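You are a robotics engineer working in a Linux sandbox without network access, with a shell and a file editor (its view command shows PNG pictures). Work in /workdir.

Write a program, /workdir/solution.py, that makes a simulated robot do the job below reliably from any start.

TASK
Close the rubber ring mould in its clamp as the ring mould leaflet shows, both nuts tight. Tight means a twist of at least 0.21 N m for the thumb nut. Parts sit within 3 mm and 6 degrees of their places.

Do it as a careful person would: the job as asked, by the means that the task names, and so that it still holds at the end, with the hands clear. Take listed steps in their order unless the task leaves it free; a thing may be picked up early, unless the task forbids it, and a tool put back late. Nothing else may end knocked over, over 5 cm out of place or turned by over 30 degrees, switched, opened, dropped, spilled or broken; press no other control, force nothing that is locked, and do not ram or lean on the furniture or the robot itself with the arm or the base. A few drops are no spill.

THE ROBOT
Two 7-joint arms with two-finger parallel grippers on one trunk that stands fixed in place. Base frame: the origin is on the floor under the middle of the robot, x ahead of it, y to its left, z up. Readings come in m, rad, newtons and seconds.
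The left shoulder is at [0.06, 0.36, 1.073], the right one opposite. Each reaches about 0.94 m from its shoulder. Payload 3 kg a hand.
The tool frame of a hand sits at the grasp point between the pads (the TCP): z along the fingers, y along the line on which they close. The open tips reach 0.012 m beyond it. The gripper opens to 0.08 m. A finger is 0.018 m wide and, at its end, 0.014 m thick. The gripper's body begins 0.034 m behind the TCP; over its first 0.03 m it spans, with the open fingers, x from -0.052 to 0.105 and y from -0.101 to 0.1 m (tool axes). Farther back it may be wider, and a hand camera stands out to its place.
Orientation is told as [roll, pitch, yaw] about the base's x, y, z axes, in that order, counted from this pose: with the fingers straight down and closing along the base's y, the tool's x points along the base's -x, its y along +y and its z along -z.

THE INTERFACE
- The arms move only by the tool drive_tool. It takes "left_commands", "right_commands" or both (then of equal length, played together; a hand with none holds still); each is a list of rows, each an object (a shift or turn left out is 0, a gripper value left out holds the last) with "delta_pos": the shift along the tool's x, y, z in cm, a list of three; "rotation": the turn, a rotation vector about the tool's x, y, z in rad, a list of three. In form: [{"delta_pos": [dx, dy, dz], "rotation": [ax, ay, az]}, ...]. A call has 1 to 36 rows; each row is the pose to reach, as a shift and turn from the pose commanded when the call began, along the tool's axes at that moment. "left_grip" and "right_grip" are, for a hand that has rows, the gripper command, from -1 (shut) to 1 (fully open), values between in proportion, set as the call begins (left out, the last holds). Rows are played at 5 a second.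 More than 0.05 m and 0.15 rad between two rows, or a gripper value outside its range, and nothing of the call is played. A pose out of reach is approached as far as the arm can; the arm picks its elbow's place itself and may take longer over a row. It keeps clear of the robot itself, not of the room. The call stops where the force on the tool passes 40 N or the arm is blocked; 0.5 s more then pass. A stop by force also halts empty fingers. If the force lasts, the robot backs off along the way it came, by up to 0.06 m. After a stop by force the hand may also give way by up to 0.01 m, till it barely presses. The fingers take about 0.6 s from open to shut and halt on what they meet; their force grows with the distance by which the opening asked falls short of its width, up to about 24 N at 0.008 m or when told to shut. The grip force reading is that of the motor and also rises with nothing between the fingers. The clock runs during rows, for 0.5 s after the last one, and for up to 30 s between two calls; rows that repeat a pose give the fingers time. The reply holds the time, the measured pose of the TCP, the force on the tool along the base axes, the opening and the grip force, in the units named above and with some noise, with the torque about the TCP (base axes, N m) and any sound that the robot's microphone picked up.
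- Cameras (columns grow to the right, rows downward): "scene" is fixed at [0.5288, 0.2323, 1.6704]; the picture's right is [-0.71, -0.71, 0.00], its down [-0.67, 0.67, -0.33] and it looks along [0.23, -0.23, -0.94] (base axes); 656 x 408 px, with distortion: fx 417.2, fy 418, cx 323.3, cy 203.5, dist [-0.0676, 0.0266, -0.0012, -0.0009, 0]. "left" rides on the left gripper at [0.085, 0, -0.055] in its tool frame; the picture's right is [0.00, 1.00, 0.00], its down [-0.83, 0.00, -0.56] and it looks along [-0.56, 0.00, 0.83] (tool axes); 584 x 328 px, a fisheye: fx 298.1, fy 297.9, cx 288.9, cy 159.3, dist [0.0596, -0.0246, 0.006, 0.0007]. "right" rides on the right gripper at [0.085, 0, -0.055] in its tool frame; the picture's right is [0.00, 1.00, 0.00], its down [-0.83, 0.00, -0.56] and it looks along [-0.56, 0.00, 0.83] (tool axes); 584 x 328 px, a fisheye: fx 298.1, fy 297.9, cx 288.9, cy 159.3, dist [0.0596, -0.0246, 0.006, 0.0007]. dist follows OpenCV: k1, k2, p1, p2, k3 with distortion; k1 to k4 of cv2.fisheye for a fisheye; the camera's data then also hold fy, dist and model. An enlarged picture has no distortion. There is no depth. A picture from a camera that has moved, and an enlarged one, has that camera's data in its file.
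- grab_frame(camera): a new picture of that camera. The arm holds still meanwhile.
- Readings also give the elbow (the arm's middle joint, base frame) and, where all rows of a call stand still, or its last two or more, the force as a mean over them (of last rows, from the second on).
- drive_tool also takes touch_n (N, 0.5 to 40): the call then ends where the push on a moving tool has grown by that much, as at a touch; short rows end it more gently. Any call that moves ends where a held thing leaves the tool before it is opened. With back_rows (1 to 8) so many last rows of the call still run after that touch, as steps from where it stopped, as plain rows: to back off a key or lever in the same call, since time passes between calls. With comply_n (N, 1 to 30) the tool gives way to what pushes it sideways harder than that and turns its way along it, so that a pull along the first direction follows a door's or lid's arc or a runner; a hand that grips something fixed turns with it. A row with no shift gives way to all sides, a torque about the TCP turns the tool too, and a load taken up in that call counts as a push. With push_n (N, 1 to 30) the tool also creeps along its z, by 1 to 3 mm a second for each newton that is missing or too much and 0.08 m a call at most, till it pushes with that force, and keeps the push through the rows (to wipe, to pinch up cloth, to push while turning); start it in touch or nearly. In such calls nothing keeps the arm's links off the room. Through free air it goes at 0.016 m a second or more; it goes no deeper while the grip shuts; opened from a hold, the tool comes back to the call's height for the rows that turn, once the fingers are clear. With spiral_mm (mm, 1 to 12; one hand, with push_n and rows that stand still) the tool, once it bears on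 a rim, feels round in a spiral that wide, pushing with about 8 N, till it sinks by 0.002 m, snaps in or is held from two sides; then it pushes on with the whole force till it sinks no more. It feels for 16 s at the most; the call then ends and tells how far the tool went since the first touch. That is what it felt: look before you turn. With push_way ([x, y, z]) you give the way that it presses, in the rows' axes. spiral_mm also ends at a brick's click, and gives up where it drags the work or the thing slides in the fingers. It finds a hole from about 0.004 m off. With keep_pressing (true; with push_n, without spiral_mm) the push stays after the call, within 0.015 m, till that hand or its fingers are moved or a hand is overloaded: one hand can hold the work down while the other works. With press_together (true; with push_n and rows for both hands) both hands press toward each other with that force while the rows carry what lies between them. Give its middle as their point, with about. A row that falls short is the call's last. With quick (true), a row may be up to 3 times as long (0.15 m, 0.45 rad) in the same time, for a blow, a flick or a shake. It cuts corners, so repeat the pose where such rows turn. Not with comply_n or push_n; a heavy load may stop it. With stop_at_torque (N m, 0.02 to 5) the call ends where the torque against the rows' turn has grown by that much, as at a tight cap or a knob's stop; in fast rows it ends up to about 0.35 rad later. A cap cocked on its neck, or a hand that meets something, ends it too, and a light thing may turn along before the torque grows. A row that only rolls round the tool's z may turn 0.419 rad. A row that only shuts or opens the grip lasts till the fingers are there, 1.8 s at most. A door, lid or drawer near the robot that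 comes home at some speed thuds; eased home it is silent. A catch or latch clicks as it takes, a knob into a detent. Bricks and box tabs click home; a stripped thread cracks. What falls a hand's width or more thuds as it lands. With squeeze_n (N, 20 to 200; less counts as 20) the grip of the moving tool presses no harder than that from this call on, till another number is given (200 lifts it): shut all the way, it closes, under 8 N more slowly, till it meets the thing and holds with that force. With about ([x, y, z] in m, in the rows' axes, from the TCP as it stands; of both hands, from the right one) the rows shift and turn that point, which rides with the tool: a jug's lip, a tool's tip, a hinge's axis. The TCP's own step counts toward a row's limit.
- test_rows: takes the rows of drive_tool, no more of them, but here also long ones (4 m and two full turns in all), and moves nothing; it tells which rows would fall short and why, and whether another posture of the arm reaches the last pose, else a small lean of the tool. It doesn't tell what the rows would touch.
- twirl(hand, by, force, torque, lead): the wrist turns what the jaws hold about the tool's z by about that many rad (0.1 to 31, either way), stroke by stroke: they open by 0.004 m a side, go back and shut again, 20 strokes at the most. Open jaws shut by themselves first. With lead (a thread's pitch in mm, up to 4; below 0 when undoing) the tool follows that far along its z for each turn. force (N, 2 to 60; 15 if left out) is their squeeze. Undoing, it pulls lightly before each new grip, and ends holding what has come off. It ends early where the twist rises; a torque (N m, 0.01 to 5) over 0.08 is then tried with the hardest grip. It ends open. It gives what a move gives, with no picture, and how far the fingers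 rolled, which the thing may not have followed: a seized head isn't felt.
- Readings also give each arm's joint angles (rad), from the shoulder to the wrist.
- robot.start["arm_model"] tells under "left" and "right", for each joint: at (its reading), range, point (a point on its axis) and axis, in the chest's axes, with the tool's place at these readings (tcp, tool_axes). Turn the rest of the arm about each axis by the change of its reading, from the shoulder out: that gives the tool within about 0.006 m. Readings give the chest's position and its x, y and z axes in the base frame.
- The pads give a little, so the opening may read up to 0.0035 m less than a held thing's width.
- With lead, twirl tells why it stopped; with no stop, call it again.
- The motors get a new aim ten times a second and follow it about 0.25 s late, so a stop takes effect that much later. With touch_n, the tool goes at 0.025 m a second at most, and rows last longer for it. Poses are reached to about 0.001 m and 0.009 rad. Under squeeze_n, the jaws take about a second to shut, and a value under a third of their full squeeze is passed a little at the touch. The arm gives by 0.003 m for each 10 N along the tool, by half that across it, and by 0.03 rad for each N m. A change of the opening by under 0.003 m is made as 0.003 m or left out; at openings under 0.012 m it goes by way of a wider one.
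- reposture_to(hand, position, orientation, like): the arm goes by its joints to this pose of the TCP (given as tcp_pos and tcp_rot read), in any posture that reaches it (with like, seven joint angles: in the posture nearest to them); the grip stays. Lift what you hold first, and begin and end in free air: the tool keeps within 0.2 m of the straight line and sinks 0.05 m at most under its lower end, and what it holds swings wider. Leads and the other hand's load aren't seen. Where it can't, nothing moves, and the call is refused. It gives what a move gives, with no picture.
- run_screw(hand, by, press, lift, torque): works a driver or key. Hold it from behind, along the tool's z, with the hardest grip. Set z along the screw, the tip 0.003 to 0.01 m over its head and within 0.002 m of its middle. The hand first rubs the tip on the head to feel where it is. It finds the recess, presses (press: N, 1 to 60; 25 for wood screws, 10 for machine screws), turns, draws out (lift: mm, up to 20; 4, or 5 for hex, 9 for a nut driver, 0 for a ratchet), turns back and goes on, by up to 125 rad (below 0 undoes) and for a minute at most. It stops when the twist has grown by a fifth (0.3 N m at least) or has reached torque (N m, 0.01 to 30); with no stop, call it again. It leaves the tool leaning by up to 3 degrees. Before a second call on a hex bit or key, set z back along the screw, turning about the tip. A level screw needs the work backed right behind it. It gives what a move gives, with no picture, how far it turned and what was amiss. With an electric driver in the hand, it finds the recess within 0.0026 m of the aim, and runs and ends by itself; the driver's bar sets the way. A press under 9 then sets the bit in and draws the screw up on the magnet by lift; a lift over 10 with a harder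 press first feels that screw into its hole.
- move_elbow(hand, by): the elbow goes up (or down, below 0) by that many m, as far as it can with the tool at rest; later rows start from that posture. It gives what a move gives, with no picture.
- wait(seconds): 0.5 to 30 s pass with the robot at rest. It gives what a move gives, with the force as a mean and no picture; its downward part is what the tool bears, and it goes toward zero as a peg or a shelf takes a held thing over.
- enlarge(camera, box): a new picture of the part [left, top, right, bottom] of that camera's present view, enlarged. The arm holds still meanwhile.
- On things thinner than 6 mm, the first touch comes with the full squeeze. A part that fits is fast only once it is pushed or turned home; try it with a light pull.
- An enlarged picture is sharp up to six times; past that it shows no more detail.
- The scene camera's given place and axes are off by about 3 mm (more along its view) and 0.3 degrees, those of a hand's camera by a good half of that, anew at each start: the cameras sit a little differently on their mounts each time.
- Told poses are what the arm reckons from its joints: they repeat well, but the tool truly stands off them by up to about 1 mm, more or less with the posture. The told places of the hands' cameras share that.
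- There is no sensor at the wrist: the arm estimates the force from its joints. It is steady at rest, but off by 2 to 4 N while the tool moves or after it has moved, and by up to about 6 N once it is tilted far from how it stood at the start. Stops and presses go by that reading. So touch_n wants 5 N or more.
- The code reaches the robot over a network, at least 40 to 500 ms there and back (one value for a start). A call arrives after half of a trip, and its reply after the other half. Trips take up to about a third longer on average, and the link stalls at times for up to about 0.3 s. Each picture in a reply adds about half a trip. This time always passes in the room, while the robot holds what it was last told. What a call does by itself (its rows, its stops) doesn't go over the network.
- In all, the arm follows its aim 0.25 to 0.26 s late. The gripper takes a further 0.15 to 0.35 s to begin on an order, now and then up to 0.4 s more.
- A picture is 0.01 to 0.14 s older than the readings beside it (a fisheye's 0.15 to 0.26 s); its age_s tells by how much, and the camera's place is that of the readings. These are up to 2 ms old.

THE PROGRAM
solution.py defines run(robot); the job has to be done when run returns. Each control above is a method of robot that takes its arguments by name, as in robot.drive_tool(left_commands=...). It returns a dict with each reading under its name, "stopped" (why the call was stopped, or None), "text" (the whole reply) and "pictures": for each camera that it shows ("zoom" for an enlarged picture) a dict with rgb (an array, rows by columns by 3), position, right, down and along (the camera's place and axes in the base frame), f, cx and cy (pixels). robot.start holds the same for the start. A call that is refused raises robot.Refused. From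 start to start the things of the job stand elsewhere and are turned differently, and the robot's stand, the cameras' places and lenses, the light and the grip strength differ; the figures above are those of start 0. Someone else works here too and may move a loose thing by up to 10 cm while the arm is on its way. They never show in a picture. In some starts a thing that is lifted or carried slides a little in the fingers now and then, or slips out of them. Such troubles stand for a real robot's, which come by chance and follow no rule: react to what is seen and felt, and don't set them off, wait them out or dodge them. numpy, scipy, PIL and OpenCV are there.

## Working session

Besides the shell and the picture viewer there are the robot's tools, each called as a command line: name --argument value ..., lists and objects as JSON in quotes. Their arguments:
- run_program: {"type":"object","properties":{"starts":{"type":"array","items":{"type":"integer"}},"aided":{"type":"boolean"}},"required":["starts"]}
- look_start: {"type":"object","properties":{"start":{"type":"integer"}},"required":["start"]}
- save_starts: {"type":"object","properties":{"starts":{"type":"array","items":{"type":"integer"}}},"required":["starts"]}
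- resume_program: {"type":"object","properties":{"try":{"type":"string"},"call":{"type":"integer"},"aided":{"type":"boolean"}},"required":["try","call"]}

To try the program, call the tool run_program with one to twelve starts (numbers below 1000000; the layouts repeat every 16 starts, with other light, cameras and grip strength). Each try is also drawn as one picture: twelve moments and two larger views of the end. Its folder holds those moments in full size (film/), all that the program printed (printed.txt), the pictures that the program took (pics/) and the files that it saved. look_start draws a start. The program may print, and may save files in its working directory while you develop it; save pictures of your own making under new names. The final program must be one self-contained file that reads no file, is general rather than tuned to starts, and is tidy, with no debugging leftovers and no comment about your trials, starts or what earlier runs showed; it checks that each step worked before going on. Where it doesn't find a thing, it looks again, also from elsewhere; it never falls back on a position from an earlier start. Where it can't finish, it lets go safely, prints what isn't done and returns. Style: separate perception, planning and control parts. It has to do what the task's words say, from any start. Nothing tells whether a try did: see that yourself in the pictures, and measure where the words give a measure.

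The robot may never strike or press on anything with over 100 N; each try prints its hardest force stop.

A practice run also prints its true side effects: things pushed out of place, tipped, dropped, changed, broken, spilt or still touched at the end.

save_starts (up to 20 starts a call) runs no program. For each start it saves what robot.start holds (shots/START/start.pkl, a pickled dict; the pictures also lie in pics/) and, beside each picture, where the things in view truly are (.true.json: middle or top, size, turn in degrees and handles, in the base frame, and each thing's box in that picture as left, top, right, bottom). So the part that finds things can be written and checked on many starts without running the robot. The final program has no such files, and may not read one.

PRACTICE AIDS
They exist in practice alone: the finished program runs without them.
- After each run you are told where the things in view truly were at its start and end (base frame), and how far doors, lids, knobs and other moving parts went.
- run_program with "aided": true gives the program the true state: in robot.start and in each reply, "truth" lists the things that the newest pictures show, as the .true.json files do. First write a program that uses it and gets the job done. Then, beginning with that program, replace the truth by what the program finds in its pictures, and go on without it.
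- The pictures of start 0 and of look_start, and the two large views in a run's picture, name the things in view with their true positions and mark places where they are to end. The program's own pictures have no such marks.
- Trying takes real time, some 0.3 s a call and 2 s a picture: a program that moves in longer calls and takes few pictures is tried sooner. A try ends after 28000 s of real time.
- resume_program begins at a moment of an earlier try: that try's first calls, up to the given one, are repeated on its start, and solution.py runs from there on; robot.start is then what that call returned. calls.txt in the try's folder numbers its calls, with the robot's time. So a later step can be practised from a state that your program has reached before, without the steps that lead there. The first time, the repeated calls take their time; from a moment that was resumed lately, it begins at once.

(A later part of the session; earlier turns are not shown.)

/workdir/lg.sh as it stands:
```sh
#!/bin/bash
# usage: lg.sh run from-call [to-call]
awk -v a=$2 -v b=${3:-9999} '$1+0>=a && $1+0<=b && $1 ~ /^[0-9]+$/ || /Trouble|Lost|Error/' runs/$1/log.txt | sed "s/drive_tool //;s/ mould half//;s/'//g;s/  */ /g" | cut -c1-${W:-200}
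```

run_program --starts '[81,82,83,84,85,86,87,88]'

```text
start 81: the program ran to its end; ended at 2132 s after 809 calls; force stops 0; side effects: none; picture: runs/036_start81/film.png
truly, at the start (base frame, m): mould clamp middle [0.663, 0.028, 0.776], turned 5.0 degrees; yellow mould half middle [0.503, 0.28, 0.748], turned 40.0 degrees; pink mould half middle [0.424, -0.088, 0.748], turned 105.0 degrees; pressure plate middle [0.469, 0.055, 0.744], turned -95.0 degrees; slim brass core middle [0.504, -0.087, 0.751], turned -56.0 degrees; stout brass core middle [0.625, 0.294, 0.751], turned 83.0 degrees; brass sprue bush middle [0.638, -0.107, 0.757], turned 61.0 degrees; thumb nut middle [0.513, 0.183, 0.747], turned -101.0 degrees; thumb nut middle [0.566, -0.069, 0.747], turned -145.0 degrees; bush block middle [0.67, 0.19, 0.75], turned -90.0 degrees; black case middle [0.53, 0.36, 0.749], turned -94.0 degrees; orange case middle [0.62, 0.355, 0.749], turned -82.0 degrees; white card box right side middle [0.568, 0.442, 0.741], turned to 0.0 degrees (shut 90.0, open 0.0); white card box right front ear middle [0.483, 0.442, 0.741], turned to -0.0 degrees (shut 90.0, open 0.0); white card box right back ear middle [0.651, 0.442, 0.741], turned to 0.0 degrees (shut 90.0, open 0.0); ring mould leaflet middle [0.906, 0.15, 0.873], turned -97.0 degrees
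truly, at the end (base frame, m): mould clamp middle [0.647, 0.026, 0.776], turned 4.0 degrees; yellow mould half middle [0.648, 0.026, 0.76], turned 4.0 degrees; pink mould half middle [0.647, 0.026, 0.776], turned 4.0 degrees; pressure plate middle [0.647, 0.027, 0.788], turned -176.0 degrees; slim brass core middle [0.63, 0.025, 0.771], turned -52.0 degrees; stout brass core middle [0.663, 0.027, 0.771], turned 83.0 degrees; brass sprue bush middle [0.649, 0.01, 0.791], turned 64.0 degrees; thumb nut middle [0.703, 0.031, 0.799], turned -172.0 degrees; thumb nut middle [0.591, 0.022, 0.799], turned 170.0 degrees; white card box inner wall middle [0.436, 0.55, 0.741], turned to 0.0 degrees (shut 90.0, open 0.0); white card box wall top middle [0.46, 0.55, 0.741], turned to -0.0 degrees (shut 90.0, open 0.0); white card box front wall middle [0.485, 0.55, 0.741], turned to -0.0 degrees (shut 90.0, open 0.0); white card box right front ear middle [0.483, 0.442, 0.741], turned to -0.0 degrees (shut 90.0, open 0.0); white card box left front ear middle [0.483, 0.658, 0.741], turned to -0.0 degrees (shut 90.0, open 0.0); black case middle [0.53, 0.36, 0.749], turned -94.0 degrees; white card box middle [0.568, 0.55, 0.741], turned -90.0 degrees
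truly, parts that move: white card box right side turns from 90 (shut) to 0 (open) degrees: 0 at the start, 0 to 0 on the way, 0 at the end; white card box right front ear turns from 90 (shut) to 0 (open) degrees: -0 at the start, -0 to -0 on the way, -0 at the end; white card box right back ear turns from 90 (shut) to 0 (open) degrees: 0 at the start, 0 to 0 on the way, 0 at the end; white card box inner wall turns from 90 (shut) to 0 (open) degrees: 0 at the start, 0 to 0 on the way, 0 at the end; white card box wall top turns from 90 (shut) to 0 (open) degrees: -0 at the start, -0 to -0 on the way, -0 at the end; white card box front wall turns from 90 (shut) to 0 (open) degrees: -0 at the start, -0 to -0 on the way, -0 at the end; white card box left front ear turns from 90 (shut) to 0 (open) degrees: -0 at the start, -0 to -0 on the way, -0 at the end; white card box right lid wing turns from 90 (shut) to 0 (open) degrees: 0 at the start, 0 to 0 on the way, 0 at the end
295 Set back: the sprue bush is not where it was.
334 Set back: the sprue bush was not found.
373 Set back: the sprue bush was not found.
412 Set back: the sprue bush was not found.
451 Set back: the sprue bush was not found.
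491 Set back: the sprue bush was not found.
530 Set back: the sprue bush was not found.
570 Set back: the sprue bush was not found.
609 Set back: the sprue bush was not found.
649 Set back: the sprue bush was not found.
688 Set back: the sprue bush was not found.
728 Set back: the sprue bush was not found.
767 Set back: the sprue bush was not found.
807 Set back: the sprue bush was not found.
809 Not done: the sprue bush is not in its place.

start 82: the program ran to its end; ended at 982 s after 264 calls; force stops 0; side effects: none; picture: runs/036_start82/film.png
truly, at the start (base frame, m): mould clamp middle [0.579, 0.036, 0.776], turned 106.0 degrees; yellow mould half middle [0.528, 0.251, 0.748], turned -147.0 degrees; pink mould half middle [0.561, -0.114, 0.748], turned 122.0 degrees; pressure plate middle [0.429, 0.04, 0.744], turned -86.0 degrees; slim brass core middle [0.694, 0.099, 0.751], turned -44.0 degrees; stout brass core middle [0.678, -0.107, 0.751], turned -40.0 degrees; brass sprue bush middle [0.689, 0.057, 0.757], turned -16.0 degrees; thumb nut middle [0.472, -0.084, 0.747], turned 164.0 degrees; thumb nut middle [0.445, 0.262, 0.747], turned -129.0 degrees; black case middle [0.53, 0.36, 0.749], turned -94.0 degrees; orange case middle [0.62, 0.355, 0.749], turned -82.0 degrees; white card box right front ear middle [0.483, 0.442, 0.741], turned to -0.0 degrees (shut 90.0, open 0.0); white card box right side middle [0.568, 0.442, 0.741], turned to 0.0 degrees (shut 90.0, open 0.0); bush block middle [0.67, 0.19, 0.75], turned -90.0 degrees; white card box right back ear middle [0.651, 0.442, 0.741], turned to 0.0 degrees (shut 90.0, open 0.0); white card box front wall middle [0.485, 0.55, 0.741], turned to -0.0 degrees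 (shut 90.0, open 0.0)
truly, at the end (base frame, m): mould clamp middle [0.577, 0.034, 0.776], turned 104.0 degrees; yellow mould half middle [0.578, 0.034, 0.76], turned 104.0 degrees; pink mould half middle [0.578, 0.033, 0.776], turned 104.0 degrees; pressure plate middle [0.578, 0.034, 0.788], turned -76.0 degrees; slim brass core middle [0.582, 0.017, 0.771], turned 15.0 degrees; stout brass core middle [0.574, 0.049, 0.771], turned -42.0 degrees; brass sprue bush middle [0.595, 0.037, 0.789], turned -17.0 degrees; thumb nut middle [0.591, -0.02, 0.799], turned 106.0 degrees; thumb nut middle [0.563, 0.088, 0.799], turned -170.0 degrees; white card box inner wall middle [0.436, 0.55, 0.741], turned to 0.0 degrees (shut 90.0, open 0.0); white card box wall top middle [0.46, 0.55, 0.741], turned to -0.0 degrees (shut 90.0, open 0.0); white card box front wall middle [0.485, 0.55, 0.741], turned to -0.0 degrees (shut 90.0, open 0.0); white card box right front ear middle [0.483, 0.442, 0.741], turned to -0.0 degrees (shut 90.0, open 0.0); white card box left front ear middle [0.483, 0.658, 0.741], turned to -0.0 degrees (shut 90.0, open 0.0); black case middle [0.53, 0.36, 0.749], turned -94.0 degrees; white card box middle [0.568, 0.55, 0.741], turned -90.0 degrees
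truly, parts that move: white card box right front ear turns from 90 (shut) to 0 (open) degrees: -0 at the start, -0 to -0 on the way, -0 at the end; white card box right side turns from 90 (shut) to 0 (open) degrees: 0 at the start, 0 to 0 on the way, 0 at the end; white card box right back ear turns from 90 (shut) to 0 (open) degrees: 0 at the start, 0 to 0 on the way, 0 at the end; white card box front wall turns from 90 (shut) to 0 (open) degrees: -0 at the start, -0 to -0 on the way, -0 at the end; white card box inner wall turns from 90 (shut) to 0 (open) degrees: 0 at the start, 0 to 0 on the way, 0 at the end; white card box wall top turns from 90 (shut) to 0 (open) degrees: -0 at the start, -0 to -0 on the way, -0 at the end; white card box left front ear turns from 90 (shut) to 0 (open) degrees: -0 at the start, -0 to -0 on the way, -0 at the end; white card box right lid wing turns from 90 (shut) to 0 (open) degrees: 0 at the start, 0 to 0 on the way, 0 at the end
264 The mould is closed and both nuts are tight.

start 83: the program ran to its end; ended at 1037 s after 268 calls; force stops 0; side effects: none; picture: runs/036_start83/film.png
truly, at the start (base frame, m): mould clamp middle [0.559, -0.043, 0.776], turned 38.0 degrees; yellow mould half middle [0.479, 0.184, 0.748], turned -167.0 degrees; pink mould half middle [0.632, -0.213, 0.748], turned 62.0 degrees; pressure plate middle [0.608, 0.179, 0.744], turned 179.0 degrees; slim brass core middle [0.396, -0.037, 0.751], turned -170.0 degrees; stout brass core middle [0.689, -0.122, 0.751], turned 23.0 degrees; brass sprue bush middle [0.703, -0.001, 0.757], turned 166.0 degrees; thumb nut middle [0.564, 0.09, 0.747], turned 109.0 degrees; thumb nut middle [0.519, -0.217, 0.747], turned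 164.0 degrees; bush block middle [0.67, 0.09, 0.75], turned -90.0 degrees; orange case middle [0.62, 0.255, 0.749], turned -82.0 degrees; black case middle [0.53, 0.26, 0.749], turned -94.0 degrees; white card box right side middle [0.568, 0.342, 0.741], turned to 0.0 degrees (shut 90.0, open 0.0); white card box right back ear middle [0.651, 0.342, 0.741], turned to 0.0 degrees (shut 90.0, open 0.0); white card box right front ear middle [0.483, 0.342, 0.741], turned to -0.0 degrees (shut 90.0, open 0.0); ring mould leaflet middle [0.909, -0.01, 0.873], turned -71.0 degrees
truly, at the end (base frame, m): mould clamp middle [0.556, -0.04, 0.776], turned 37.0 degrees; yellow mould half middle [0.557, -0.04, 0.76], turned 37.0 degrees; pink mould half middle [0.558, -0.04, 0.776], turned 37.0 degrees; pressure plate middle [0.556, -0.04, 0.788], turned 37.0 degrees; slim brass core middle [0.544, -0.05, 0.771], turned -177.0 degrees; stout brass core middle [0.57, -0.03, 0.771], turned 14.0 degrees; brass sprue bush middle [0.567, -0.054, 0.789], turned 172.0 degrees; thumb nut middle [0.511, -0.074, 0.799], turned 50.0 degrees; thumb nut middle [0.601, -0.007, 0.799], turned 119.0 degrees; white card box inner wall middle [0.436, 0.45, 0.741], turned to 0.0 degrees (shut 90.0, open 0.0); white card box wall top middle [0.46, 0.45, 0.741], turned to -0.0 degrees (shut 90.0, open 0.0); white card box front wall middle [0.485, 0.45, 0.741], turned to -0.0 degrees (shut 90.0, open 0.0); white card box left front ear middle [0.483, 0.558, 0.741], turned to -0.0 degrees (shut 90.0, open 0.0); white card box right front ear middle [0.483, 0.342, 0.741], turned to -0.0 degrees (shut 90.0, open 0.0); red case middle [0.53, 0.64, 0.749], turned -85.0 degrees; white card box middle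 [0.568, 0.45, 0.741], turned -90.0 degrees
truly, parts that move: white card box right side turns from 90 (shut) to 0 (open) degrees: 0 at the start, 0 to 0 on the way, 0 at the end; white card box right back ear turns from 90 (shut) to 0 (open) degrees: 0 at the start, 0 to 0 on the way, 0 at the end; white card box right front ear turns from 90 (shut) to 0 (open) degrees: -0 at the start, -0 to -0 on the way, -0 at the end; white card box inner wall turns from 90 (shut) to 0 (open) degrees: 0 at the start, 0 to 0 on the way, 0 at the end; white card box wall top turns from 90 (shut) to 0 (open) degrees: -0 at the start, -0 to -0 on the way, -0 at the end; white card box front wall turns from 90 (shut) to 0 (open) degrees: -0 at the start, -0 to -0 on the way, -0 at the end; white card box left front ear turns from 90 (shut) to 0 (open) degrees: -0 at the start, -0 to -0 on the way, -0 at the end; white card box right lid wing turns from 90 (shut) to 0 (open) degrees: 0 at the start, 0 to 0 on the way, 0 at the end
268 The mould is closed and both nuts are tight.

start 84: the program ran to its end; ended at 1017 s after 248 calls; force stops 0; side effects: none; picture: runs/036_start84/film.png
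truly, at the start (base frame, m): mould clamp middle [0.729, 0.117, 0.776], turned 162.0 degrees; yellow mould half middle [0.507, 0.245, 0.748], turned -46.0 degrees; pink mould half middle [0.7, -0.009, 0.748], turned 68.0 degrees; pressure plate middle [0.554, 0.003, 0.744], turned -71.0 degrees; slim brass core middle [0.779, 0.254, 0.751], turned -33.0 degrees; stout brass core middle [0.817, 0.241, 0.751], turned 173.0 degrees; brass sprue bush middle [0.527, 0.129, 0.757], turned -31.0 degrees; thumb nut middle [0.469, -0.045, 0.747], turned -11.0 degrees; thumb nut middle [0.508, -0.107, 0.747], turned 20.0 degrees; black case middle [0.58, 0.41, 0.749], turned -94.0 degrees; bush block middle [0.72, 0.24, 0.75], turned -90.0 degrees; orange case middle [0.67, 0.405, 0.749], turned -82.0 degrees; white card box right front ear middle [0.533, 0.492, 0.741], turned to -0.0 degrees (shut 90.0, open 0.0); white card box right side middle [0.618, 0.492, 0.741], turned to 0.0 degrees (shut 90.0, open 0.0); white card box right back ear middle [0.701, 0.492, 0.741], turned to 0.0 degrees (shut 90.0, open 0.0); white card box right lid wing middle [0.782, 0.502, 0.741], turned to 0.0 degrees (shut 90.0, open 0.0)
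truly, at the end (base frame, m): mould clamp middle [0.728, 0.117, 0.776], turned 162.0 degrees; yellow mould half middle [0.729, 0.116, 0.76], turned 162.0 degrees; pink mould half middle [0.729, 0.116, 0.776], turned 161.0 degrees; pressure plate middle [0.729, 0.117, 0.788], turned -19.0 degrees; slim brass core middle [0.745, 0.11, 0.771], turned -36.0 degrees; stout brass core middle [0.714, 0.121, 0.771], turned 169.0 degrees; brass sprue bush middle [0.735, 0.132, 0.789], turned -34.0 degrees; thumb nut middle [0.675, 0.134, 0.799], turned -58.0 degrees; thumb nut middle [0.781, 0.099, 0.799], turned -15.0 degrees; white card box inner wall middle [0.486, 0.6, 0.741], turned to 0.0 degrees (shut 90.0, open 0.0); white card box right front ear middle [0.533, 0.492, 0.741], turned to -0.0 degrees (shut 90.0, open 0.0); white card box wall top middle [0.51, 0.6, 0.741], turned to -0.0 degrees (shut 90.0, open 0.0); white card box front wall middle [0.535, 0.6, 0.741], turned to -0.0 degrees (shut 90.0, open 0.0); black case middle [0.58, 0.41, 0.749], turned -94.0 degrees; white card box right side middle [0.618, 0.492, 0.741], turned to 0.0 degrees (shut 90.0, open 0.0); white card box left front ear middle [0.533, 0.708, 0.741], turned to -0.0 degrees (shut 90.0, open 0.0)
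truly, parts that move: white card box right front ear turns from 90 (shut) to 0 (open) degrees: -0 at the start, -0 to -0 on the way, -0 at the end; white card box right side turns from 90 (shut) to 0 (open) degrees: 0 at the start, 0 to 0 on the way, 0 at the end; white card box right back ear turns from 90 (shut) to 0 (open) degrees: 0 at the start, 0 to 0 on the way, 0 at the end; white card box right lid wing turns from 90 (shut) to 0 (open) degrees: 0 at the start, 0 to 0 on the way, 0 at the end; white card box inner wall turns from 90 (shut) to 0 (open) degrees: 0 at the start, 0 to 0 on the way, 0 at the end; white card box wall top turns from 90 (shut) to 0 (open) degrees: -0 at the start, -0 to -0 on the way, -0 at the end; white card box front wall turns from 90 (shut) to 0 (open) degrees: -0 at the start, -0 to -0 on the way, -0 at the end; white card box left front ear turns from 90 (shut) to 0 (open) degrees: -0 at the start, -0 to -0 on the way, -0 at the end
248 The mould is closed and both nuts are tight.

start 85: the program ran to its end; ended at 1195 s after 531 calls; force stops 1, the hardest at 40 N; side effects: none; picture: runs/036_start85/film.png
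truly, at the start (base frame, m): mould clamp middle [0.743, -0.032, 0.776], turned 165.0 degrees; yellow mould half middle [0.675, 0.309, 0.748], turned -71.0 degrees; pink mould half middle [0.706, 0.101, 0.748], turned 86.0 degrees; pressure plate middle [0.568, 0.151, 0.744], turned -78.0 degrees; slim brass core middle [0.747, 0.318, 0.751], turned -178.0 degrees; stout brass core middle [0.902, 0.154, 0.751], turned 166.0 degrees; brass sprue bush middle [0.642, 0.185, 0.757], turned -60.0 degrees; thumb nut middle [0.75, 0.214, 0.747], turned 41.0 degrees; thumb nut middle [0.6, -0.105, 0.747], turned 52.0 degrees; black case middle [0.68, 0.41, 0.749], turned -94.0 degrees; white card box right front ear middle [0.633, 0.492, 0.741], turned to -0.0 degrees (shut 90.0, open 0.0); bush block middle [0.82, 0.24, 0.75], turned -90.0 degrees; orange case middle [0.77, 0.405, 0.749], turned -82.0 degrees; white card box right side middle [0.718, 0.492, 0.741], turned to 0.0 degrees (shut 90.0, open 0.0)
truly, at the end (base frame, m): mould clamp middle [0.69, -0.035, 0.776], turned 164.0 degrees; yellow mould half middle [0.691, -0.036, 0.76], turned 164.0 degrees; pink mould half middle [0.692, -0.036, 0.776], turned 164.0 degrees; pressure plate middle [0.607, 0.022, 0.784], turned -37.0 degrees; slim brass core middle [0.708, -0.04, 0.771], turned -177.0 degrees; stout brass core middle [0.676, -0.031, 0.771], turned -164.0 degrees; brass sprue bush middle [0.642, 0.185, 0.757], turned -60.0 degrees; thumb nut middle [0.75, 0.214, 0.747], turned 41.0 degrees; thumb nut middle [0.6, -0.105, 0.747], turned 52.0 degrees; white card box inner wall middle [0.586, 0.6, 0.741], turned to 0.0 degrees (shut 90.0, open 0.0); white card box wall top middle [0.61, 0.6, 0.741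], turned to -0.0 degrees (shut 90.0, open 0.0); white card box right front ear middle [0.633, 0.492, 0.741], turned to -0.0 degrees (shut 90.0, open 0.0); white card box front wall middle [0.635, 0.6, 0.741], turned to -0.0 degrees (shut 90.0, open 0.0)
truly, parts that move: white card box right front ear turns from 90 (shut) to 0 (open) degrees: -0 at the start, -0 to -0 on the way, -0 at the end; white card box right side turns from 90 (shut) to 0 (open) degrees: 0 at the start, 0 to 0 on the way, 0 at the end; white card box inner wall turns from 90 (shut) to 0 (open) degrees: 0 at the start, 0 to 0 on the way, 0 at the end; white card box wall top turns from 90 (shut) to 0 (open) degrees: -0 at the start, -0 to -0 on the way, -0 at the end; white card box front wall turns from 90 (shut) to 0 (open) degrees: -0 at the start, -0 to -0 on the way, -0 at the end; white card box right back ear turns from 90 (shut) to 0 (open) degrees: 0 at the start, 0 to 0 on the way, 0 at the end; white card box right lid wing turns from 90 (shut) to 0 (open) degrees: 0 at the start, 0 to 0 on the way, 0 at the end
167 Set back: the part slipped out of the fingers.
194 Set back: the pressure plate cannot be brought to its place.
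225 Set back: the pressure plate is not where it was.
253 Set back: the pressure plate cannot be brought to its place.
281 Set back: the pressure plate cannot be brought to its place.
308 Set back: the pressure plate cannot be brought to its place.
336 Set back: the pressure plate cannot be brought to its place.
363 Set back: the pressure plate cannot be brought to its place.
390 Set back: the pressure plate cannot be brought to its place.
419 Set back: the pressure plate cannot be brought to its place.
446 Set back: the pressure plate cannot be brought to its place.
474 Set back: the pressure plate cannot be brought to its place.
501 Set back: the pressure plate cannot be brought to its place.
529 Set back: the pressure plate cannot be brought to its place.
531 Not done: the pressure plate is not in its place; the thumb nut is not in its place; the thumb nut is not in its place; the sprue bush is not in its place; the nuts are not tight.

start 86: the program ran to its end; ended at 993 s after 291 calls; force stops 0; side effects: none; picture: runs/036_start86/film.png
truly, at the start (base frame, m): mould clamp middle [0.759, -0.02, 0.776], turned -164.0 degrees; yellow mould half middle [0.795, -0.171, 0.748], turned -78.0 degrees; pink mould half middle [0.602, -0.073, 0.748], turned 81.0 degrees; pressure plate middle [0.513, -0.064, 0.744], turned 102.0 degrees; slim brass core middle [0.578, 0.089, 0.751], turned 97.0 degrees; stout brass core middle [0.642, 0.057, 0.751], turned 145.0 degrees; brass sprue bush middle [0.87, 0.13, 0.757], turned -90.0 degrees; thumb nut middle [0.711, -0.238, 0.747], turned -47.0 degrees; thumb nut middle [0.545, -0.212, 0.747], turned -30.0 degrees; black case middle [0.63, 0.26, 0.749], turned -94.0 degrees; white card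 box right front ear middle [0.583, 0.342, 0.741], turned to -0.0 degrees (shut 90.0, open 0.0); orange case middle [0.72, 0.255, 0.749], turned -82.0 degrees; white card box right side middle [0.668, 0.342, 0.741], turned to 0.0 degrees (shut 90.0, open 0.0); bush block middle [0.77, 0.09, 0.75], turned -90.0 degrees; white card box inner wall middle [0.536, 0.45, 0.741], turned to 0.0 degrees (shut 90.0, open 0.0); white card box wall top middle [0.56, 0.45, 0.741], turned to -0.0 degrees (shut 90.0, open 0.0)
truly, at the end (base frame, m): mould clamp middle [0.708, -0.113, 0.776], turned -138.0 degrees; yellow mould half middle [0.708, -0.113, 0.76], turned -139.0 degrees; pink mould half middle [0.709, -0.114, 0.776], turned -139.0 degrees; pressure plate middle [0.709, -0.113, 0.788], turned 42.0 degrees; slim brass core middle [0.721, -0.102, 0.771], turned 94.0 degrees; stout brass core middle [0.696, -0.124, 0.771], turned 142.0 degrees; brass sprue bush middle [0.697, -0.101, 0.789], turned -93.0 degrees; thumb nut middle [0.666, -0.151, 0.799], turned -95.0 degrees; thumb nut middle [0.749, -0.076, 0.799], turned -104.0 degrees; white card box inner wall middle [0.536, 0.45, 0.741], turned to 0.0 degrees (shut 90.0, open 0.0); white card box wall top middle [0.56, 0.45, 0.741], turned to -0.0 degrees (shut 90.0, open 0.0); white card box front wall middle [0.585, 0.45, 0.741], turned to -0.0 degrees (shut 90.0, open 0.0); white card box left front ear middle [0.583, 0.558, 0.741], turned to -0.0 degrees (shut 90.0, open 0.0); white card box right front ear middle [0.583, 0.342, 0.741], turned to -0.0 degrees (shut 90.0, open 0.0); red case middle [0.63, 0.64, 0.749], turned -85.0 degrees; white card box middle [0.668, 0.45, 0.741], turned -90.0 degrees
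truly, parts that move: white card box right front ear turns from 90 (shut) to 0 (open) degrees: -0 at the start, -0 to -0 on the way, -0 at the end; white card box right side turns from 90 (shut) to 0 (open) degrees: 0 at the start, 0 to 0 on the way, 0 at the end; white card box inner wall turns from 90 (shut) to 0 (open) degrees: 0 at the start, 0 to 0 on the way, 0 at the end; white card box wall top turns from 90 (shut) to 0 (open) degrees: -0 at the start, -0 to -0 on the way, -0 at the end; white card box left front ear turns from 90 (shut) to 0 (open) degrees: -0 at the start, -0 to -0 on the way, -0 at the end; white card box front wall turns from 90 (shut) to 0 (open) degrees: -0 at the start, -0 to -0 on the way, -0 at the end; white card box right back ear turns from 90 (shut) to 0 (open) degrees: 0 at the start, 0 to 0 on the way, 0 at the end; white card box right lid wing turns from 90 (shut) to 0 (open) degrees: 0 at the start, 0 to 0 on the way, 0 at the end
291 The mould is closed and both nuts are tight.

start 87: the program ran to its end; ended at 1107 s after 457 calls; force stops 0; side effects: none; picture: runs/036_start87/film.png
truly, at the start (base frame, m): mould clamp middle [0.688, 0.02, 0.776], turned -165.0 degrees; yellow mould half middle [0.543, -0.004, 0.748], turned 15.0 degrees; pink mould half middle [0.62, -0.116, 0.748], turned -41.0 degrees; pressure plate middle [0.475, 0.147, 0.744], turned -81.0 degrees; slim brass core middle [0.458, 0.262, 0.751], turned -91.0 degrees; stout brass core middle [0.543, -0.119, 0.751], turned 146.0 degrees; brass sprue bush middle [0.71, 0.204, 0.757], turned 140.0 degrees; thumb nut middle [0.471, -0.136, 0.747], turned -5.0 degrees; thumb nut middle [0.745, -0.182, 0.747], turned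 157.0 degrees; orange case middle [0.62, 0.305, 0.749], turned -82.0 degrees; black case middle [0.53, 0.31, 0.749], turned -94.0 degrees; bush block middle [0.67, 0.14, 0.75], turned -90.0 degrees; white card box right side middle [0.568, 0.392, 0.741], turned to 0.0 degrees (shut 90.0, open 0.0); white card box right back ear middle [0.651, 0.392, 0.741], turned to 0.0 degrees (shut 90.0, open 0.0); white card box right front ear middle [0.483, 0.392, 0.741], turned to -0.0 degrees (shut 90.0, open 0.0); white card box right lid wing middle [0.732, 0.402, 0.741], turned to 0.0 degrees (shut 90.0, open 0.0)
truly, at the end (base frame, m): mould clamp middle [0.676, 0.021, 0.776], turned -165.0 degrees; yellow mould half middle [0.677, 0.02, 0.76], turned -165.0 degrees; pink mould half middle [0.677, 0.021, 0.776], turned -165.0 degrees; pressure plate middle [0.633, 0.126, 0.759], turned -156.0 degrees; slim brass core middle [0.693, 0.025, 0.771], turned -88.0 degrees; stout brass core middle [0.661, 0.017, 0.771], turned 144.0 degrees; brass sprue bush middle [0.71, 0.204, 0.757], turned 140.0 degrees; thumb nut middle [0.471, -0.136, 0.747], turned -5.0 degrees; thumb nut middle [0.745, -0.182, 0.747], turned 157.0 degrees; white card box inner wall middle [0.436, 0.5, 0.741], turned to 0.0 degrees (shut 90.0, open 0.0); white card box wall top middle [0.46, 0.5, 0.741], turned to -0.0 degrees (shut 90.0, open 0.0); white card box front wall middle [0.485, 0.5, 0.741], turned to -0.0 degrees (shut 90.0, open 0.0); white card box left front ear middle [0.483, 0.608, 0.741], turned to -0.0 degrees (shut 90.0, open 0.0); white card box right front ear middle [0.483, 0.392, 0.741], turned to -0.0 degrees (shut 90.0, open 0.0); white card box middle [0.568, 0.5, 0.741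], turned -90.0 degrees; white card box left side middle [0.568, 0.608, 0.741], turned to 0.0 degrees (shut 90.0, open 0.0)
truly, parts that move: white card box right side turns from 90 (shut) to 0 (open) degrees: 0 at the start, 0 to 0 on the way, 0 at the end; white card box right back ear turns from 90 (shut) to 0 (open) degrees: 0 at the start, 0 to 0 on the way, 0 at the end; white card box right front ear turns from 90 (shut) to 0 (open) degrees: -0 at the start, -0 to -0 on the way, -0 at the end; white card box right lid wing turns from 90 (shut) to 0 (open) degrees: 0 at the start, 0 to 0 on the way, 0 at the end; white card box inner wall turns from 90 (shut) to 0 (open) degrees: 0 at the start, 0 to 0 on the way, 0 at the end; white card box wall top turns from 90 (shut) to 0 (open) degrees: -0 at the start, -0 to -0 on the way, -0 at the end; white card box front wall turns from 90 (shut) to 0 (open) degrees: -0 at the start, -0 to -0 on the way, -0 at the end; white card box left front ear turns from 90 (shut) to 0 (open) degrees: -0 at the start, -0 to -0 on the way, -0 at the end
131 Set back: the part slipped out of the fingers.
158 Set back: the pressure plate cannot be brought to its place.
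185 Set back: the pressure plate cannot be brought to its place.
240 Set back: the pressure plate cannot be brought to its place.
267 Set back: the pressure plate cannot be brought to its place.
282 Set back: the pressure plate is not where it was.
311 Set back: the pressure plate cannot be brought to its place.
326 Set back: the pressure plate is not where it was.
345 Set back: the pressure plate is not where it was.
362 Set back: the pressure plate is not where it was.
379 Set back: the pressure plate is not where it was.
409 Set back: the pressure plate is not where it was.
438 Set back: the pressure plate cannot be brought to its place.
453 Set back: the pressure plate is not where it was.
457 Not done: the pressure plate is not in its place; the thumb nut is not in its place; the thumb nut is not in its place; the sprue bush is not in its place; the nuts are not tight.

start 88: the program ran to its end; ended at 1041 s after 265 calls; force stops 0; side effects: none; picture: runs/036_start88/film.png
truly, at the start (base frame, m): mould clamp middle [0.567, 0.009, 0.776], turned -114.0 degrees; yellow mould half middle [0.711, 0.236, 0.748], turned -19.0 degrees; pink mould half middle [0.714, -0.097, 0.748], turned -52.0 degrees; pressure plate middle [0.414, 0.083, 0.744], turned 80.0 degrees; slim brass core middle [0.707, 0.05, 0.751], turned -46.0 degrees; stout brass core middle [0.462, -0.139, 0.751], turned 25.0 degrees; brass sprue bush middle [0.637, -0.117, 0.757], turned -92.0 degrees; thumb nut middle [0.417, -0.087, 0.747], turned 27.0 degrees; thumb nut middle [0.575, -0.171, 0.747], turned -150.0 degrees; bush block middle [0.67, 0.14, 0.75], turned -90.0 degrees; orange case middle [0.62, 0.305, 0.749], turned -82.0 degrees; black case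 middle [0.53, 0.31, 0.749], turned -94.0 degrees; white card box right side middle [0.568, 0.392, 0.741], turned to 0.0 degrees (shut 90.0, open 0.0); white card box right back ear middle [0.651, 0.392, 0.741], turned to 0.0 degrees (shut 90.0, open 0.0); white card box right front ear middle [0.483, 0.392, 0.741], turned to -0.0 degrees (shut 90.0, open 0.0); ring mould leaflet middle [0.887, 0.107, 0.873], turned -92.0 degrees
truly, at the end (base frame, m): mould clamp middle [0.563, 0.01, 0.776], turned -112.0 degrees; yellow mould half middle [0.563, 0.009, 0.76], turned -112.0 degrees; pink mould half middle [0.563, 0.009, 0.776], turned -111.0 degrees; pressure plate middle [0.562, 0.01, 0.788], turned 68.0 degrees; slim brass core middle [0.57, 0.025, 0.771], turned -122.0 degrees; stout brass core middle [0.557, -0.006, 0.771], turned 35.0 degrees; brass sprue bush middle [0.548, 0.016, 0.789], turned -102.0 degrees; thumb nut middle [0.541, -0.042, 0.799], turned -1.0 degrees; thumb nut middle [0.584, 0.061, 0.799], turned 145.0 degrees; white card box inner wall middle [0.436, 0.5, 0.741], turned to 0.0 degrees (shut 90.0, open 0.0); white card box wall top middle [0.46, 0.5, 0.741], turned to -0.0 degrees (shut 90.0, open 0.0); white card box front wall middle [0.485, 0.5, 0.741], turned to -0.0 degrees (shut 90.0, open 0.0); white card box right front ear middle [0.483, 0.392, 0.741], turned to -0.0 degrees (shut 90.0, open 0.0); white card box left front ear middle [0.483, 0.608, 0.741], turned to -0.0 degrees (shut 90.0, open 0.0); white card box middle [0.568, 0.5, 0.741], turned -90.0 degrees; white card box right side middle [0.568, 0.392, 0.741], turned to 0.0 degrees (shut 90.0, open 0.0)
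truly, parts that move: white card box right side turns from 90 (shut) to 0 (open) degrees: 0 at the start, 0 to 0 on the way, 0 at the end; white card box right back ear turns from 90 (shut) to 0 (open) degrees: 0 at the start, 0 to 0 on the way, 0 at the end; white card box right front ear turns from 90 (shut) to 0 (open) degrees: -0 at the start, -0 to -0 on the way, -0 at the end; white card box inner wall turns from 90 (shut) to 0 (open) degrees: 0 at the start, 0 to 0 on the way, 0 at the end; white card box wall top turns from 90 (shut) to 0 (open) degrees: -0 at the start, -0 to -0 on the way, -0 at the end; white card box front wall turns from 90 (shut) to 0 (open) degrees: -0 at the start, -0 to -0 on the way, -0 at the end; white card box left front ear turns from 90 (shut) to 0 (open) degrees: -0 at the start, -0 to -0 on the way, -0 at the end; white card box left side turns from 90 (shut) to 0 (open) degrees: 0 at the start, 0 to 0 on the way, 0 at the end
265 The mould is closed and both nuts are tight.
```

```bash
cd /workdir; W=250 ./lg.sh 036_start81 262 336 | grep -vE "fit (clamp|pressure|pink|yellow|thumb)|grip: 1.0"
```

```text
262 923 NUT ok=True play=-0.23 []
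263 925 r n=4 {} p=[592. 22.2 825.3] F=[-0.5 -1.7 1.1] Mz=0.20 w=46.2/0 j3=0.24 j7=-0.42 ez=1.27 | 
264 927 r n=6 {touch_n: 7.0} p=[591.7 22. 809.2] F=[ 0. -1.3 1.4] Mz=0.40 w=46.2/0 j3=0.23 j7=-0.41 ez=1.26 | 
265 940 twirl r n=0 {hand: right, by: 3.52, force: 60.0, torque: 0.45, lead: 1.25} p=[591.5 22.1 809. ] F=[-0.7 -1.1 0.8] Mz=0.15 w=43.2/0 j3=0.20 j7=-0.26 ez=1.26 | fingers rolled: 0.035 strokes: 2 stopped: the twist at the wrist rose to the torque 
266 943 r n=8 {} p=[591.8 22.3 854. ] F=[ 0.2 -0.1 -0.3] Mz=-0.09 w=43.2/0 j3=0.22 j7=-0.27 ez=1.28 | 
267 947 r n=18 {right_grip: 0.12} p=[703. 30. 854.3] F=[-0.4 -0.2 1.4] Mz=0.06 w=46.2/0 j3=0.47 j7=-1.92 ez=1.19 | 
268 947 NUT ok=True play=0.21 []
268 947 carry_out sprue bush right cost=0.0 host=pink tilt=[0.0, 0.0]
269 952 r n=18 {right_grip: -0.4} p=[ 639.3 -107.3 819. ] F=[0.7 0.2 1.3] Mz=0.11 w=24.1/0 j3=0.19 j7=-0.52 ez=1.28 | 
270 952 fit sprue bush v1 sup=0.88 d=[0.3 0.4 0.4] r=[ 0. -0. -0.] 
271 953 r n=4 {} p=[ 638.6 -106.7 791.5] F=[0.6 0.3 2.3] Mz=0.14 w=24.1/0 j3=0.17 j7=-0.51 ez=1.27 | 
272 956 r n=7 {touch_n: 7.0} p=[ 638.7 -106.7 774.5] F=[0.5 1. 1.8] Mz=0.15 w=24.1/0 j3=0.17 j7=-0.51 ez=1.26 | 
273 957 r n=1 {right_grip: -1.0} p=[ 638.7 -106.7 774.6] F=[0.5 0.9 1.8] Mz=0.17 w=14.9/41 j3=0.17 j7=-0.51 ez=1.26 | 
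273 957 line_up 
274 958 r n=4 {} p=[ 638.3 -106.6 789.1] F=[-0.2 -0.1 0.2] Mz=-0.01 w=14.9/41 j3=0.17 j7=-0.51 ez=1.27 | 
275 962 r n=15 {} p=[594.6 36.9 856.6] F=[ 0.1 -1.2 1.1] Mz=0.16 w=14.9/41 j3=0.25 j7=-0.35 ez=1.28 | 
277 964 r n=6 {} p=[647.7 9.4 841.5] F=[ 0.7 -1.4 0.6] Mz=0.11 w=14.9/41 j3=0.22 j7=-0.43 ez=1.25 | 
278 964 fit sprue bush v1 sup=0.91 d=[-0.2 -0.5 0.2] r=[-0.2 -0.3 -0. ] 
278 964 MEAS slid=[-0.2 -0.5 0.2] off=[ 0.3 -0.6 35.4] r=[-0.4 -0.3 -0. ]
278 964 push_home 
279 966 r n=3 {} p=[647.8 9. 830.6] F=[ 0.3 -0.8 0.5] Mz=0.25 w=14.9/41 j3=0.22 j7=-0.43 ez=1.25 | 
280 968 r n=10 {touch_n: 7.0} p=[648.1 10. 815.7] F=[ 1.8 -0.6 -1. ] Mz=0.24 w=14.9/41 j3=0.22 j7=-0.43 ez=1.24 | stopped in row 8 (right hand): TOUCH
281 970 r n=5 {push_n: 12.0} p=[648.4 10.4 814.2] F=[-0.8 -3.6 9.5] Mz=0.13 w=14.9/41 j3=0.22 j7=-0.42 ez=1.24 | 
282 970 fit sprue bush v1 sup=0.95 d=[-0.2 -0.6 -0.1] r=[-1.2 0.7 -0. ] 
282 970 MEAS slid=[-0.2 -0.6 -0.1] off=[0.9 0.4 8.1] r=[-1.2 0.5 -0. ]
282 970 let_go 
283 974 r n=12 {right_grip: -0.54} p=[648.4 10.4 814.1] F=[-0.5 -0.9 1.2] Mz=0.10 w=18.8/0 j3=0.22 j7=-0.42 ez=1.24 | 
284 975 r n=1 {right_grip: -0.4} p=[648.4 10.4 814.1] F=[-0.3 -1. 1. ] Mz=0.09 w=23.8/0 j3=0.22 j7=-0.42 ez=1.24 | 
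285 977 r n=8 {} p=[647.6 10.2 853. ] F=[-0.6 -1.4 0.1] Mz=-0.10 w=23.8/0 j3=0.23 j7=-0.43 ez=1.26 | 
286 978 r n=3 {} p=[648.3 11. 858.7] F=[-1.6 -1.1 0.3] Mz=-0.05 w=23.8/0 j3=0.23 j7=-0.43 ez=1.26 | 
286 978 press_from_above 
287 980 r n=1 {right_grip: -1.0} p=[648.3 11. 858.7] F=[-1.4 -1. 0.4] Mz=-0.04 w=0.0/32 j3=0.23 j7=-0.43 ez=1.26 | 
288 981 r n=4 {} p=[647.3 9. 831.1] F=[-0.8 -1.1 0.7] Mz=0.21 w=0.0/32 j3=0.22 j7=-0.43 ez=1.25 | 
289 987 r n=25 {touch_n: 30.0} p=[648.2 10.1 821.9] F=[-1.1 -0.3 1.3] Mz=0.19 w=0.0/32 j3=0.22 j7=-0.43 ez=1.24 | stopped in row 25 (right hand): TOUCH
290 991 r n=17 {push_n: 30.0} p=[648.5 10.3 820. ] F=[-8.4 -4.7 29.8] Mz=0.14 w=0.0/32 j3=0.22 j7=-0.42 ez=1.24 | 
291 993 r n=8 {} p=[647.3 8.4 849.5] F=[-0.1 -1.2 -0.2] Mz=-0.12 w=0.0/32 j3=0.23 j7=-0.43 ez=1.26 | 
292 994 r n=3 {} p=[648.6 11.2 865.5] F=[ 0.4 -0.8 0.4] Mz=0.01 w=0.0/32 j3=0.24 j7=-0.44 ez=1.26 | 
293 994 fit sprue bush v1 sup=0.70 d=[1.6 0.5 3.3] r=[0. 0. 0.] 
293 994 fit sprue bush v1 sup=0.69 d=[1.6 0.5 0.9] r=[0. 0. 0.] 
293 994 fit sprue bush v1 sup=0.52 d=[ 1.4 -0.3 1.3] r=[0. 0. 0.] 
293 994 fit sprue bush v1 sup=0.49 d=[ 1.4 -0.4 -1.1] r=[0. 0. 0.] 
293 994 fit sprue bush v1 sup=0.49 d=[ 1.3 -0.4 -3.5] r=[0. 0. 0.] 
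293 994 fit sprue bush v1 sup=0.36 d=[ 1.2 0. -4.2] r=[-0. 0. 0.] 
293 994 fit sprue bush v1 sup=0.27 d=[ 1.3 0.2 -5.4] r=[-0. 0. 0.] 
293 994 fit sprue bush v1 sup=0.21 d=[ 1.7 -0.5 2.9] r=[-0. -0. -0.] 
293 994 fit sprue bush v1 sup=0.21 d=[ 1.7 -0.6 0.5] r=[-0. -0. -0.] 
293 994 INPLACE sprue bush True mounted=False [(np.float64(3.3), 0.7), (np.float64(3.4), 0.69), (np.float64(6.3), 0.52), (np.float64(6.4), 0.49)]
293 994 carry_out sprue bush right cost=0.0 host=pink tilt=[0.0, 0.0]
294 998 r n=15 {right_grip: -0.4} p=[649.4 9.9 854.1] F=[-1.2 -0.8 1.6] Mz=0.00 w=24.1/0 j3=-0.01 j7=0.76 ez=1.26 | 
295 998 fit sprue bush v1 sup=0.39 d=[-0. 1.4 -0.8] r=[-0. 0. -0.] 
295 998 IDENT sprue bush False [(sprue bush, array([649.2, 10.2, 776.1]), 0, )]
295 998 PRINT Set back: the sprue bush is not where it was.
297 1005 reposture_to r n=0 {hand: right, position: [0.38, -0.5, 1.0731], orientation: [0.0, 0.0, 0.0], like: [-0.41, -0.5, 0.0, 2.5, 0.0, 1.1, -0.41]} p=[ 380.2 -499.8 1072.9] F=[-0.2 -0.2 1.5] Mz=0.11 w=79.9/0 j3=0.10 j7=-0.47 ez=1.38 | 
306 1021 survey -> [sprue bush]
320 1056 survey -> [sprue bush]
322 1069 fit sprue bush v1 sup=0.58 d=[1.3 1.8 3.1] r=[-0. 0. -0.] 
322 1069 fit sprue bush v1 sup=0.60 d=[1.2 1.9 0.6] r=[-0. 0. -0.] 
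322 1069 fit sprue bush v1 sup=0.45 d=[0.9 1.6 0.1] r=[-0. 0. -0.] 
322 1069 fit sprue bush v1 sup=0.44 d=[ 0.9 1.7 -2.3] r=[-0. 0. -0.] 
322 1069 fit sprue bush v1 sup=0.18 d=[ 0.4 0.7 -2.6] r=[-0. 0. -0.] 
322 1069 fit sprue bush v1 sup=0.21 d=[0.5 0.7 2.8] r=[-0. 0. -0.] 
322 1069 fit sprue bush v1 sup=0.21 d=[0.5 0.7 0.4] r=[-0. 0. -0.] 
322 1069 fit sprue bush v1 sup=0.17 d=[ 0.3 0.7 -0.4] r=[-0. 0. -0.] 
322 1069 fit sprue bush v1 sup=0.14 d=[ 0.4 0.7 -0.1] r=[-0. 0. -0.] 
322 1069 INPLACE sprue bush False mounted=False [(np.float64(3.1), 0.58), (np.float64(3.1), 0.6), (np.float64(5.1), 0.45), (np.float64(5.2), 0.44)]
324 1073 IDENT sprue bush False []
326 1076 IDENT sprue bush False []
328 1079 IDENT sprue bush False []
330 1080 IDENT sprue bush False []
332 1083 IDENT sprue bush False []
334 1086 IDENT sprue bush False []
334 1086 PRINT Set back: the sprue bush was not found.
```

```bash
cd /workdir && W=250 ./lg.sh 036_start85 156 168 | grep -vE "fit (clamp|pink|yellow|thumb)|grip: 1.0"; echo; W=250 ./lg.sh 036_start87 120 132 | grep -vE "fit (clamp|pink|yellow|thumb)|grip: 1.0"; ls runs/036_start85 runs/036_start85/film
```

```text
156 308 l n=1 {left_grip: 0.45} p=[692.7 -36.8 779.8] F=[-1. -1.3 1.3] Mz=0.05 w=57.9/0 j3=0.28 j7=0.43 ez=1.17 | 
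157 310 l n=8 {} p=[691.6 -35.7 813.4] F=[-1.2 0.2 0.8] Mz=-0.03 w=57.9/0 j3=0.29 j7=0.42 ez=1.19 | 
158 312 l n=3 {} p=[692.4 -36.8 824.6] F=[-0.7 -0.9 0.4] Mz=0.05 w=57.9/0 j3=0.29 j7=0.42 ez=1.20 | 
159 312 INPLACE pink True mounted=True [(np.float64(-0.3), 1.0), (np.float64(-0.3), 1.0), (np.float64(-0.3), 1.0), (np.float64(-0.3), 1.0)]
159 312 carry_out pressure plate right cost=0.1 host=clamp tilt=[0.0, 0.0]
161 322 r n=22 {right_grip: 0.5} p=[567.2 150.1 798.3] F=[ 1.6 -1.9 -1.2] Mz=-0.07 w=60.0/0 j3=0.50 j7=-0.72 ez=1.19 | 
162 322 fit pressure plate v1 sup=1.00 d=[1.5 0.3 0. ] r=[0. 0. 0.8] 
163 324 r n=7 {} p=[569.3 151. 765. ] F=[ 1.5 -0.6 -0.2] Mz=0.00 w=60.0/0 j3=0.47 j7=-0.73 ez=1.17 | 
164 326 r n=4 {touch_n: 7.0} p=[568.5 151.4 754.3] F=[ 1.3 -0.1 2.6] Mz=0.27 w=60.0/0 j3=0.47 j7=-0.73 ez=1.17 | 
165 327 r n=1 {right_grip: -1.0} p=[568.6 151.4 754.4] F=[ 0.8 -0.4 2.8] Mz=0.21 w=51.9/31 j3=0.47 j7=-0.73 ez=1.17 | 
165 327 line_up 
166 329 r n=4 {} p=[568.6 150.8 769. ] F=[ 2.4 -0.2 -1.5] Mz=-0.18 w=51.9/30 j3=0.47 j7=-0.73 ez=1.18 | 
167 332 r n=17 {} p=[619.5 -15.6 852.4] F=[ 1.8 -1.2 -0.6] Mz=-0.02 w=0.0/23 j3=0.66 j7=-1.50 ez=1.26 | stopped in row 10 (right hand): the held thing left the tool; the commanded pose is now the measured one
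167 332 PRINT Set back: the part slipped out of the fingers.

120 257 MEAS slid=[-0.2 0.4 0. ] off=[ 1.1 0.6 -0.7] r=[-0.2 0.1 0.1]
120 257 let_go 
121 259 r n=1 {right_grip: 0.45} p=[689.8 19.6 783.4] F=[-1. -0.6 0.5] Mz=-0.05 w=57.9/0 j3=0.01 j7=0.30 ez=1.19 | 
122 262 r n=8 {} p=[689.3 18.3 815.3] F=[-0.1 -0.1 -0.8] Mz=0.06 w=57.9/0 j3=0.01 j7=0.29 ez=1.21 | 
123 263 r n=3 {} p=[689.6 20. 828.1] F=[-0.4 -0.4 -0.6] Mz=-0.05 w=57.9/0 j3=0.02 j7=0.30 ez=1.21 | 
124 263 INPLACE pink True mounted=True [(np.float64(-0.0), 1.0), (np.float64(-0.0), 1.0), (np.float64(-0.0), 1.0), (np.float64(-0.0), 1.0)]
124 263 carry_out pressure plate right cost=0.1 host=clamp tilt=[0.0, 0.0]
125 268 r n=17 {right_grip: 0.5} p=[473.3 146. 800.8] F=[-1.4 -0.3 0.5] Mz=-0.01 w=60.9/0 j3=0.32 j7=-0.64 ez=1.26 | 
126 268 fit pressure plate v1 sup=1.00 d=[ 2.3 -1. -0.4] r=[-0. -0. -0.1] 
127 270 r n=7 {} p=[475.4 145.9 765.5] F=[ 0. -0.1 -0.1] Mz=0.01 w=60.9/0 j3=0.30 j7=-0.62 ez=1.23 | 
128 271 r n=4 {touch_n: 7.0} p=[476.4 145.5 754.5] F=[-0.6 -0.1 0.1] Mz=-0.04 w=60.9/0 j3=0.29 j7=-0.63 ez=1.23 | 
129 273 r n=1 {right_grip: -1.0} p=[476.2 145.3 754.7] F=[-0.5 -0.2 0.7] Mz=-0.02 w=51.7/32 j3=0.29 j7=-0.62 ez=1.23 | 
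129 273 line_up 
130 275 r n=4 {} p=[475.9 145.5 769.4] F=[ 0.1 0.5 -1.2] Mz=-0.02 w=51.7/32 j3=0.30 j7=-0.63 ez=1.24 | 
131 278 r n=17 {} p=[644.8 127.1 870.3] F=[-1. 0.3 0.4] Mz=0.05 w=0.0/25 j3=0.06 j7=0.35 ez=1.20 | stopped in row 14 (right hand): the held thing left the tool; the commanded pose is now the measured one
131 278 PRINT Set back: the part slipped out of the fingers.
runs/036_start85:
calls.txt
film
film.png
fits.pkl
log.txt
pics
printed.txt
solution.py
states.z

runs/036_start85/film:
00_0s.png
01_50s.png
02_103s.png
03_157s.png
04_222s.png
05_310s.png
06_383s.png
07_529s.png
08_738s.png
09_913s.png
10_1071s.png
11_1195s.png
```

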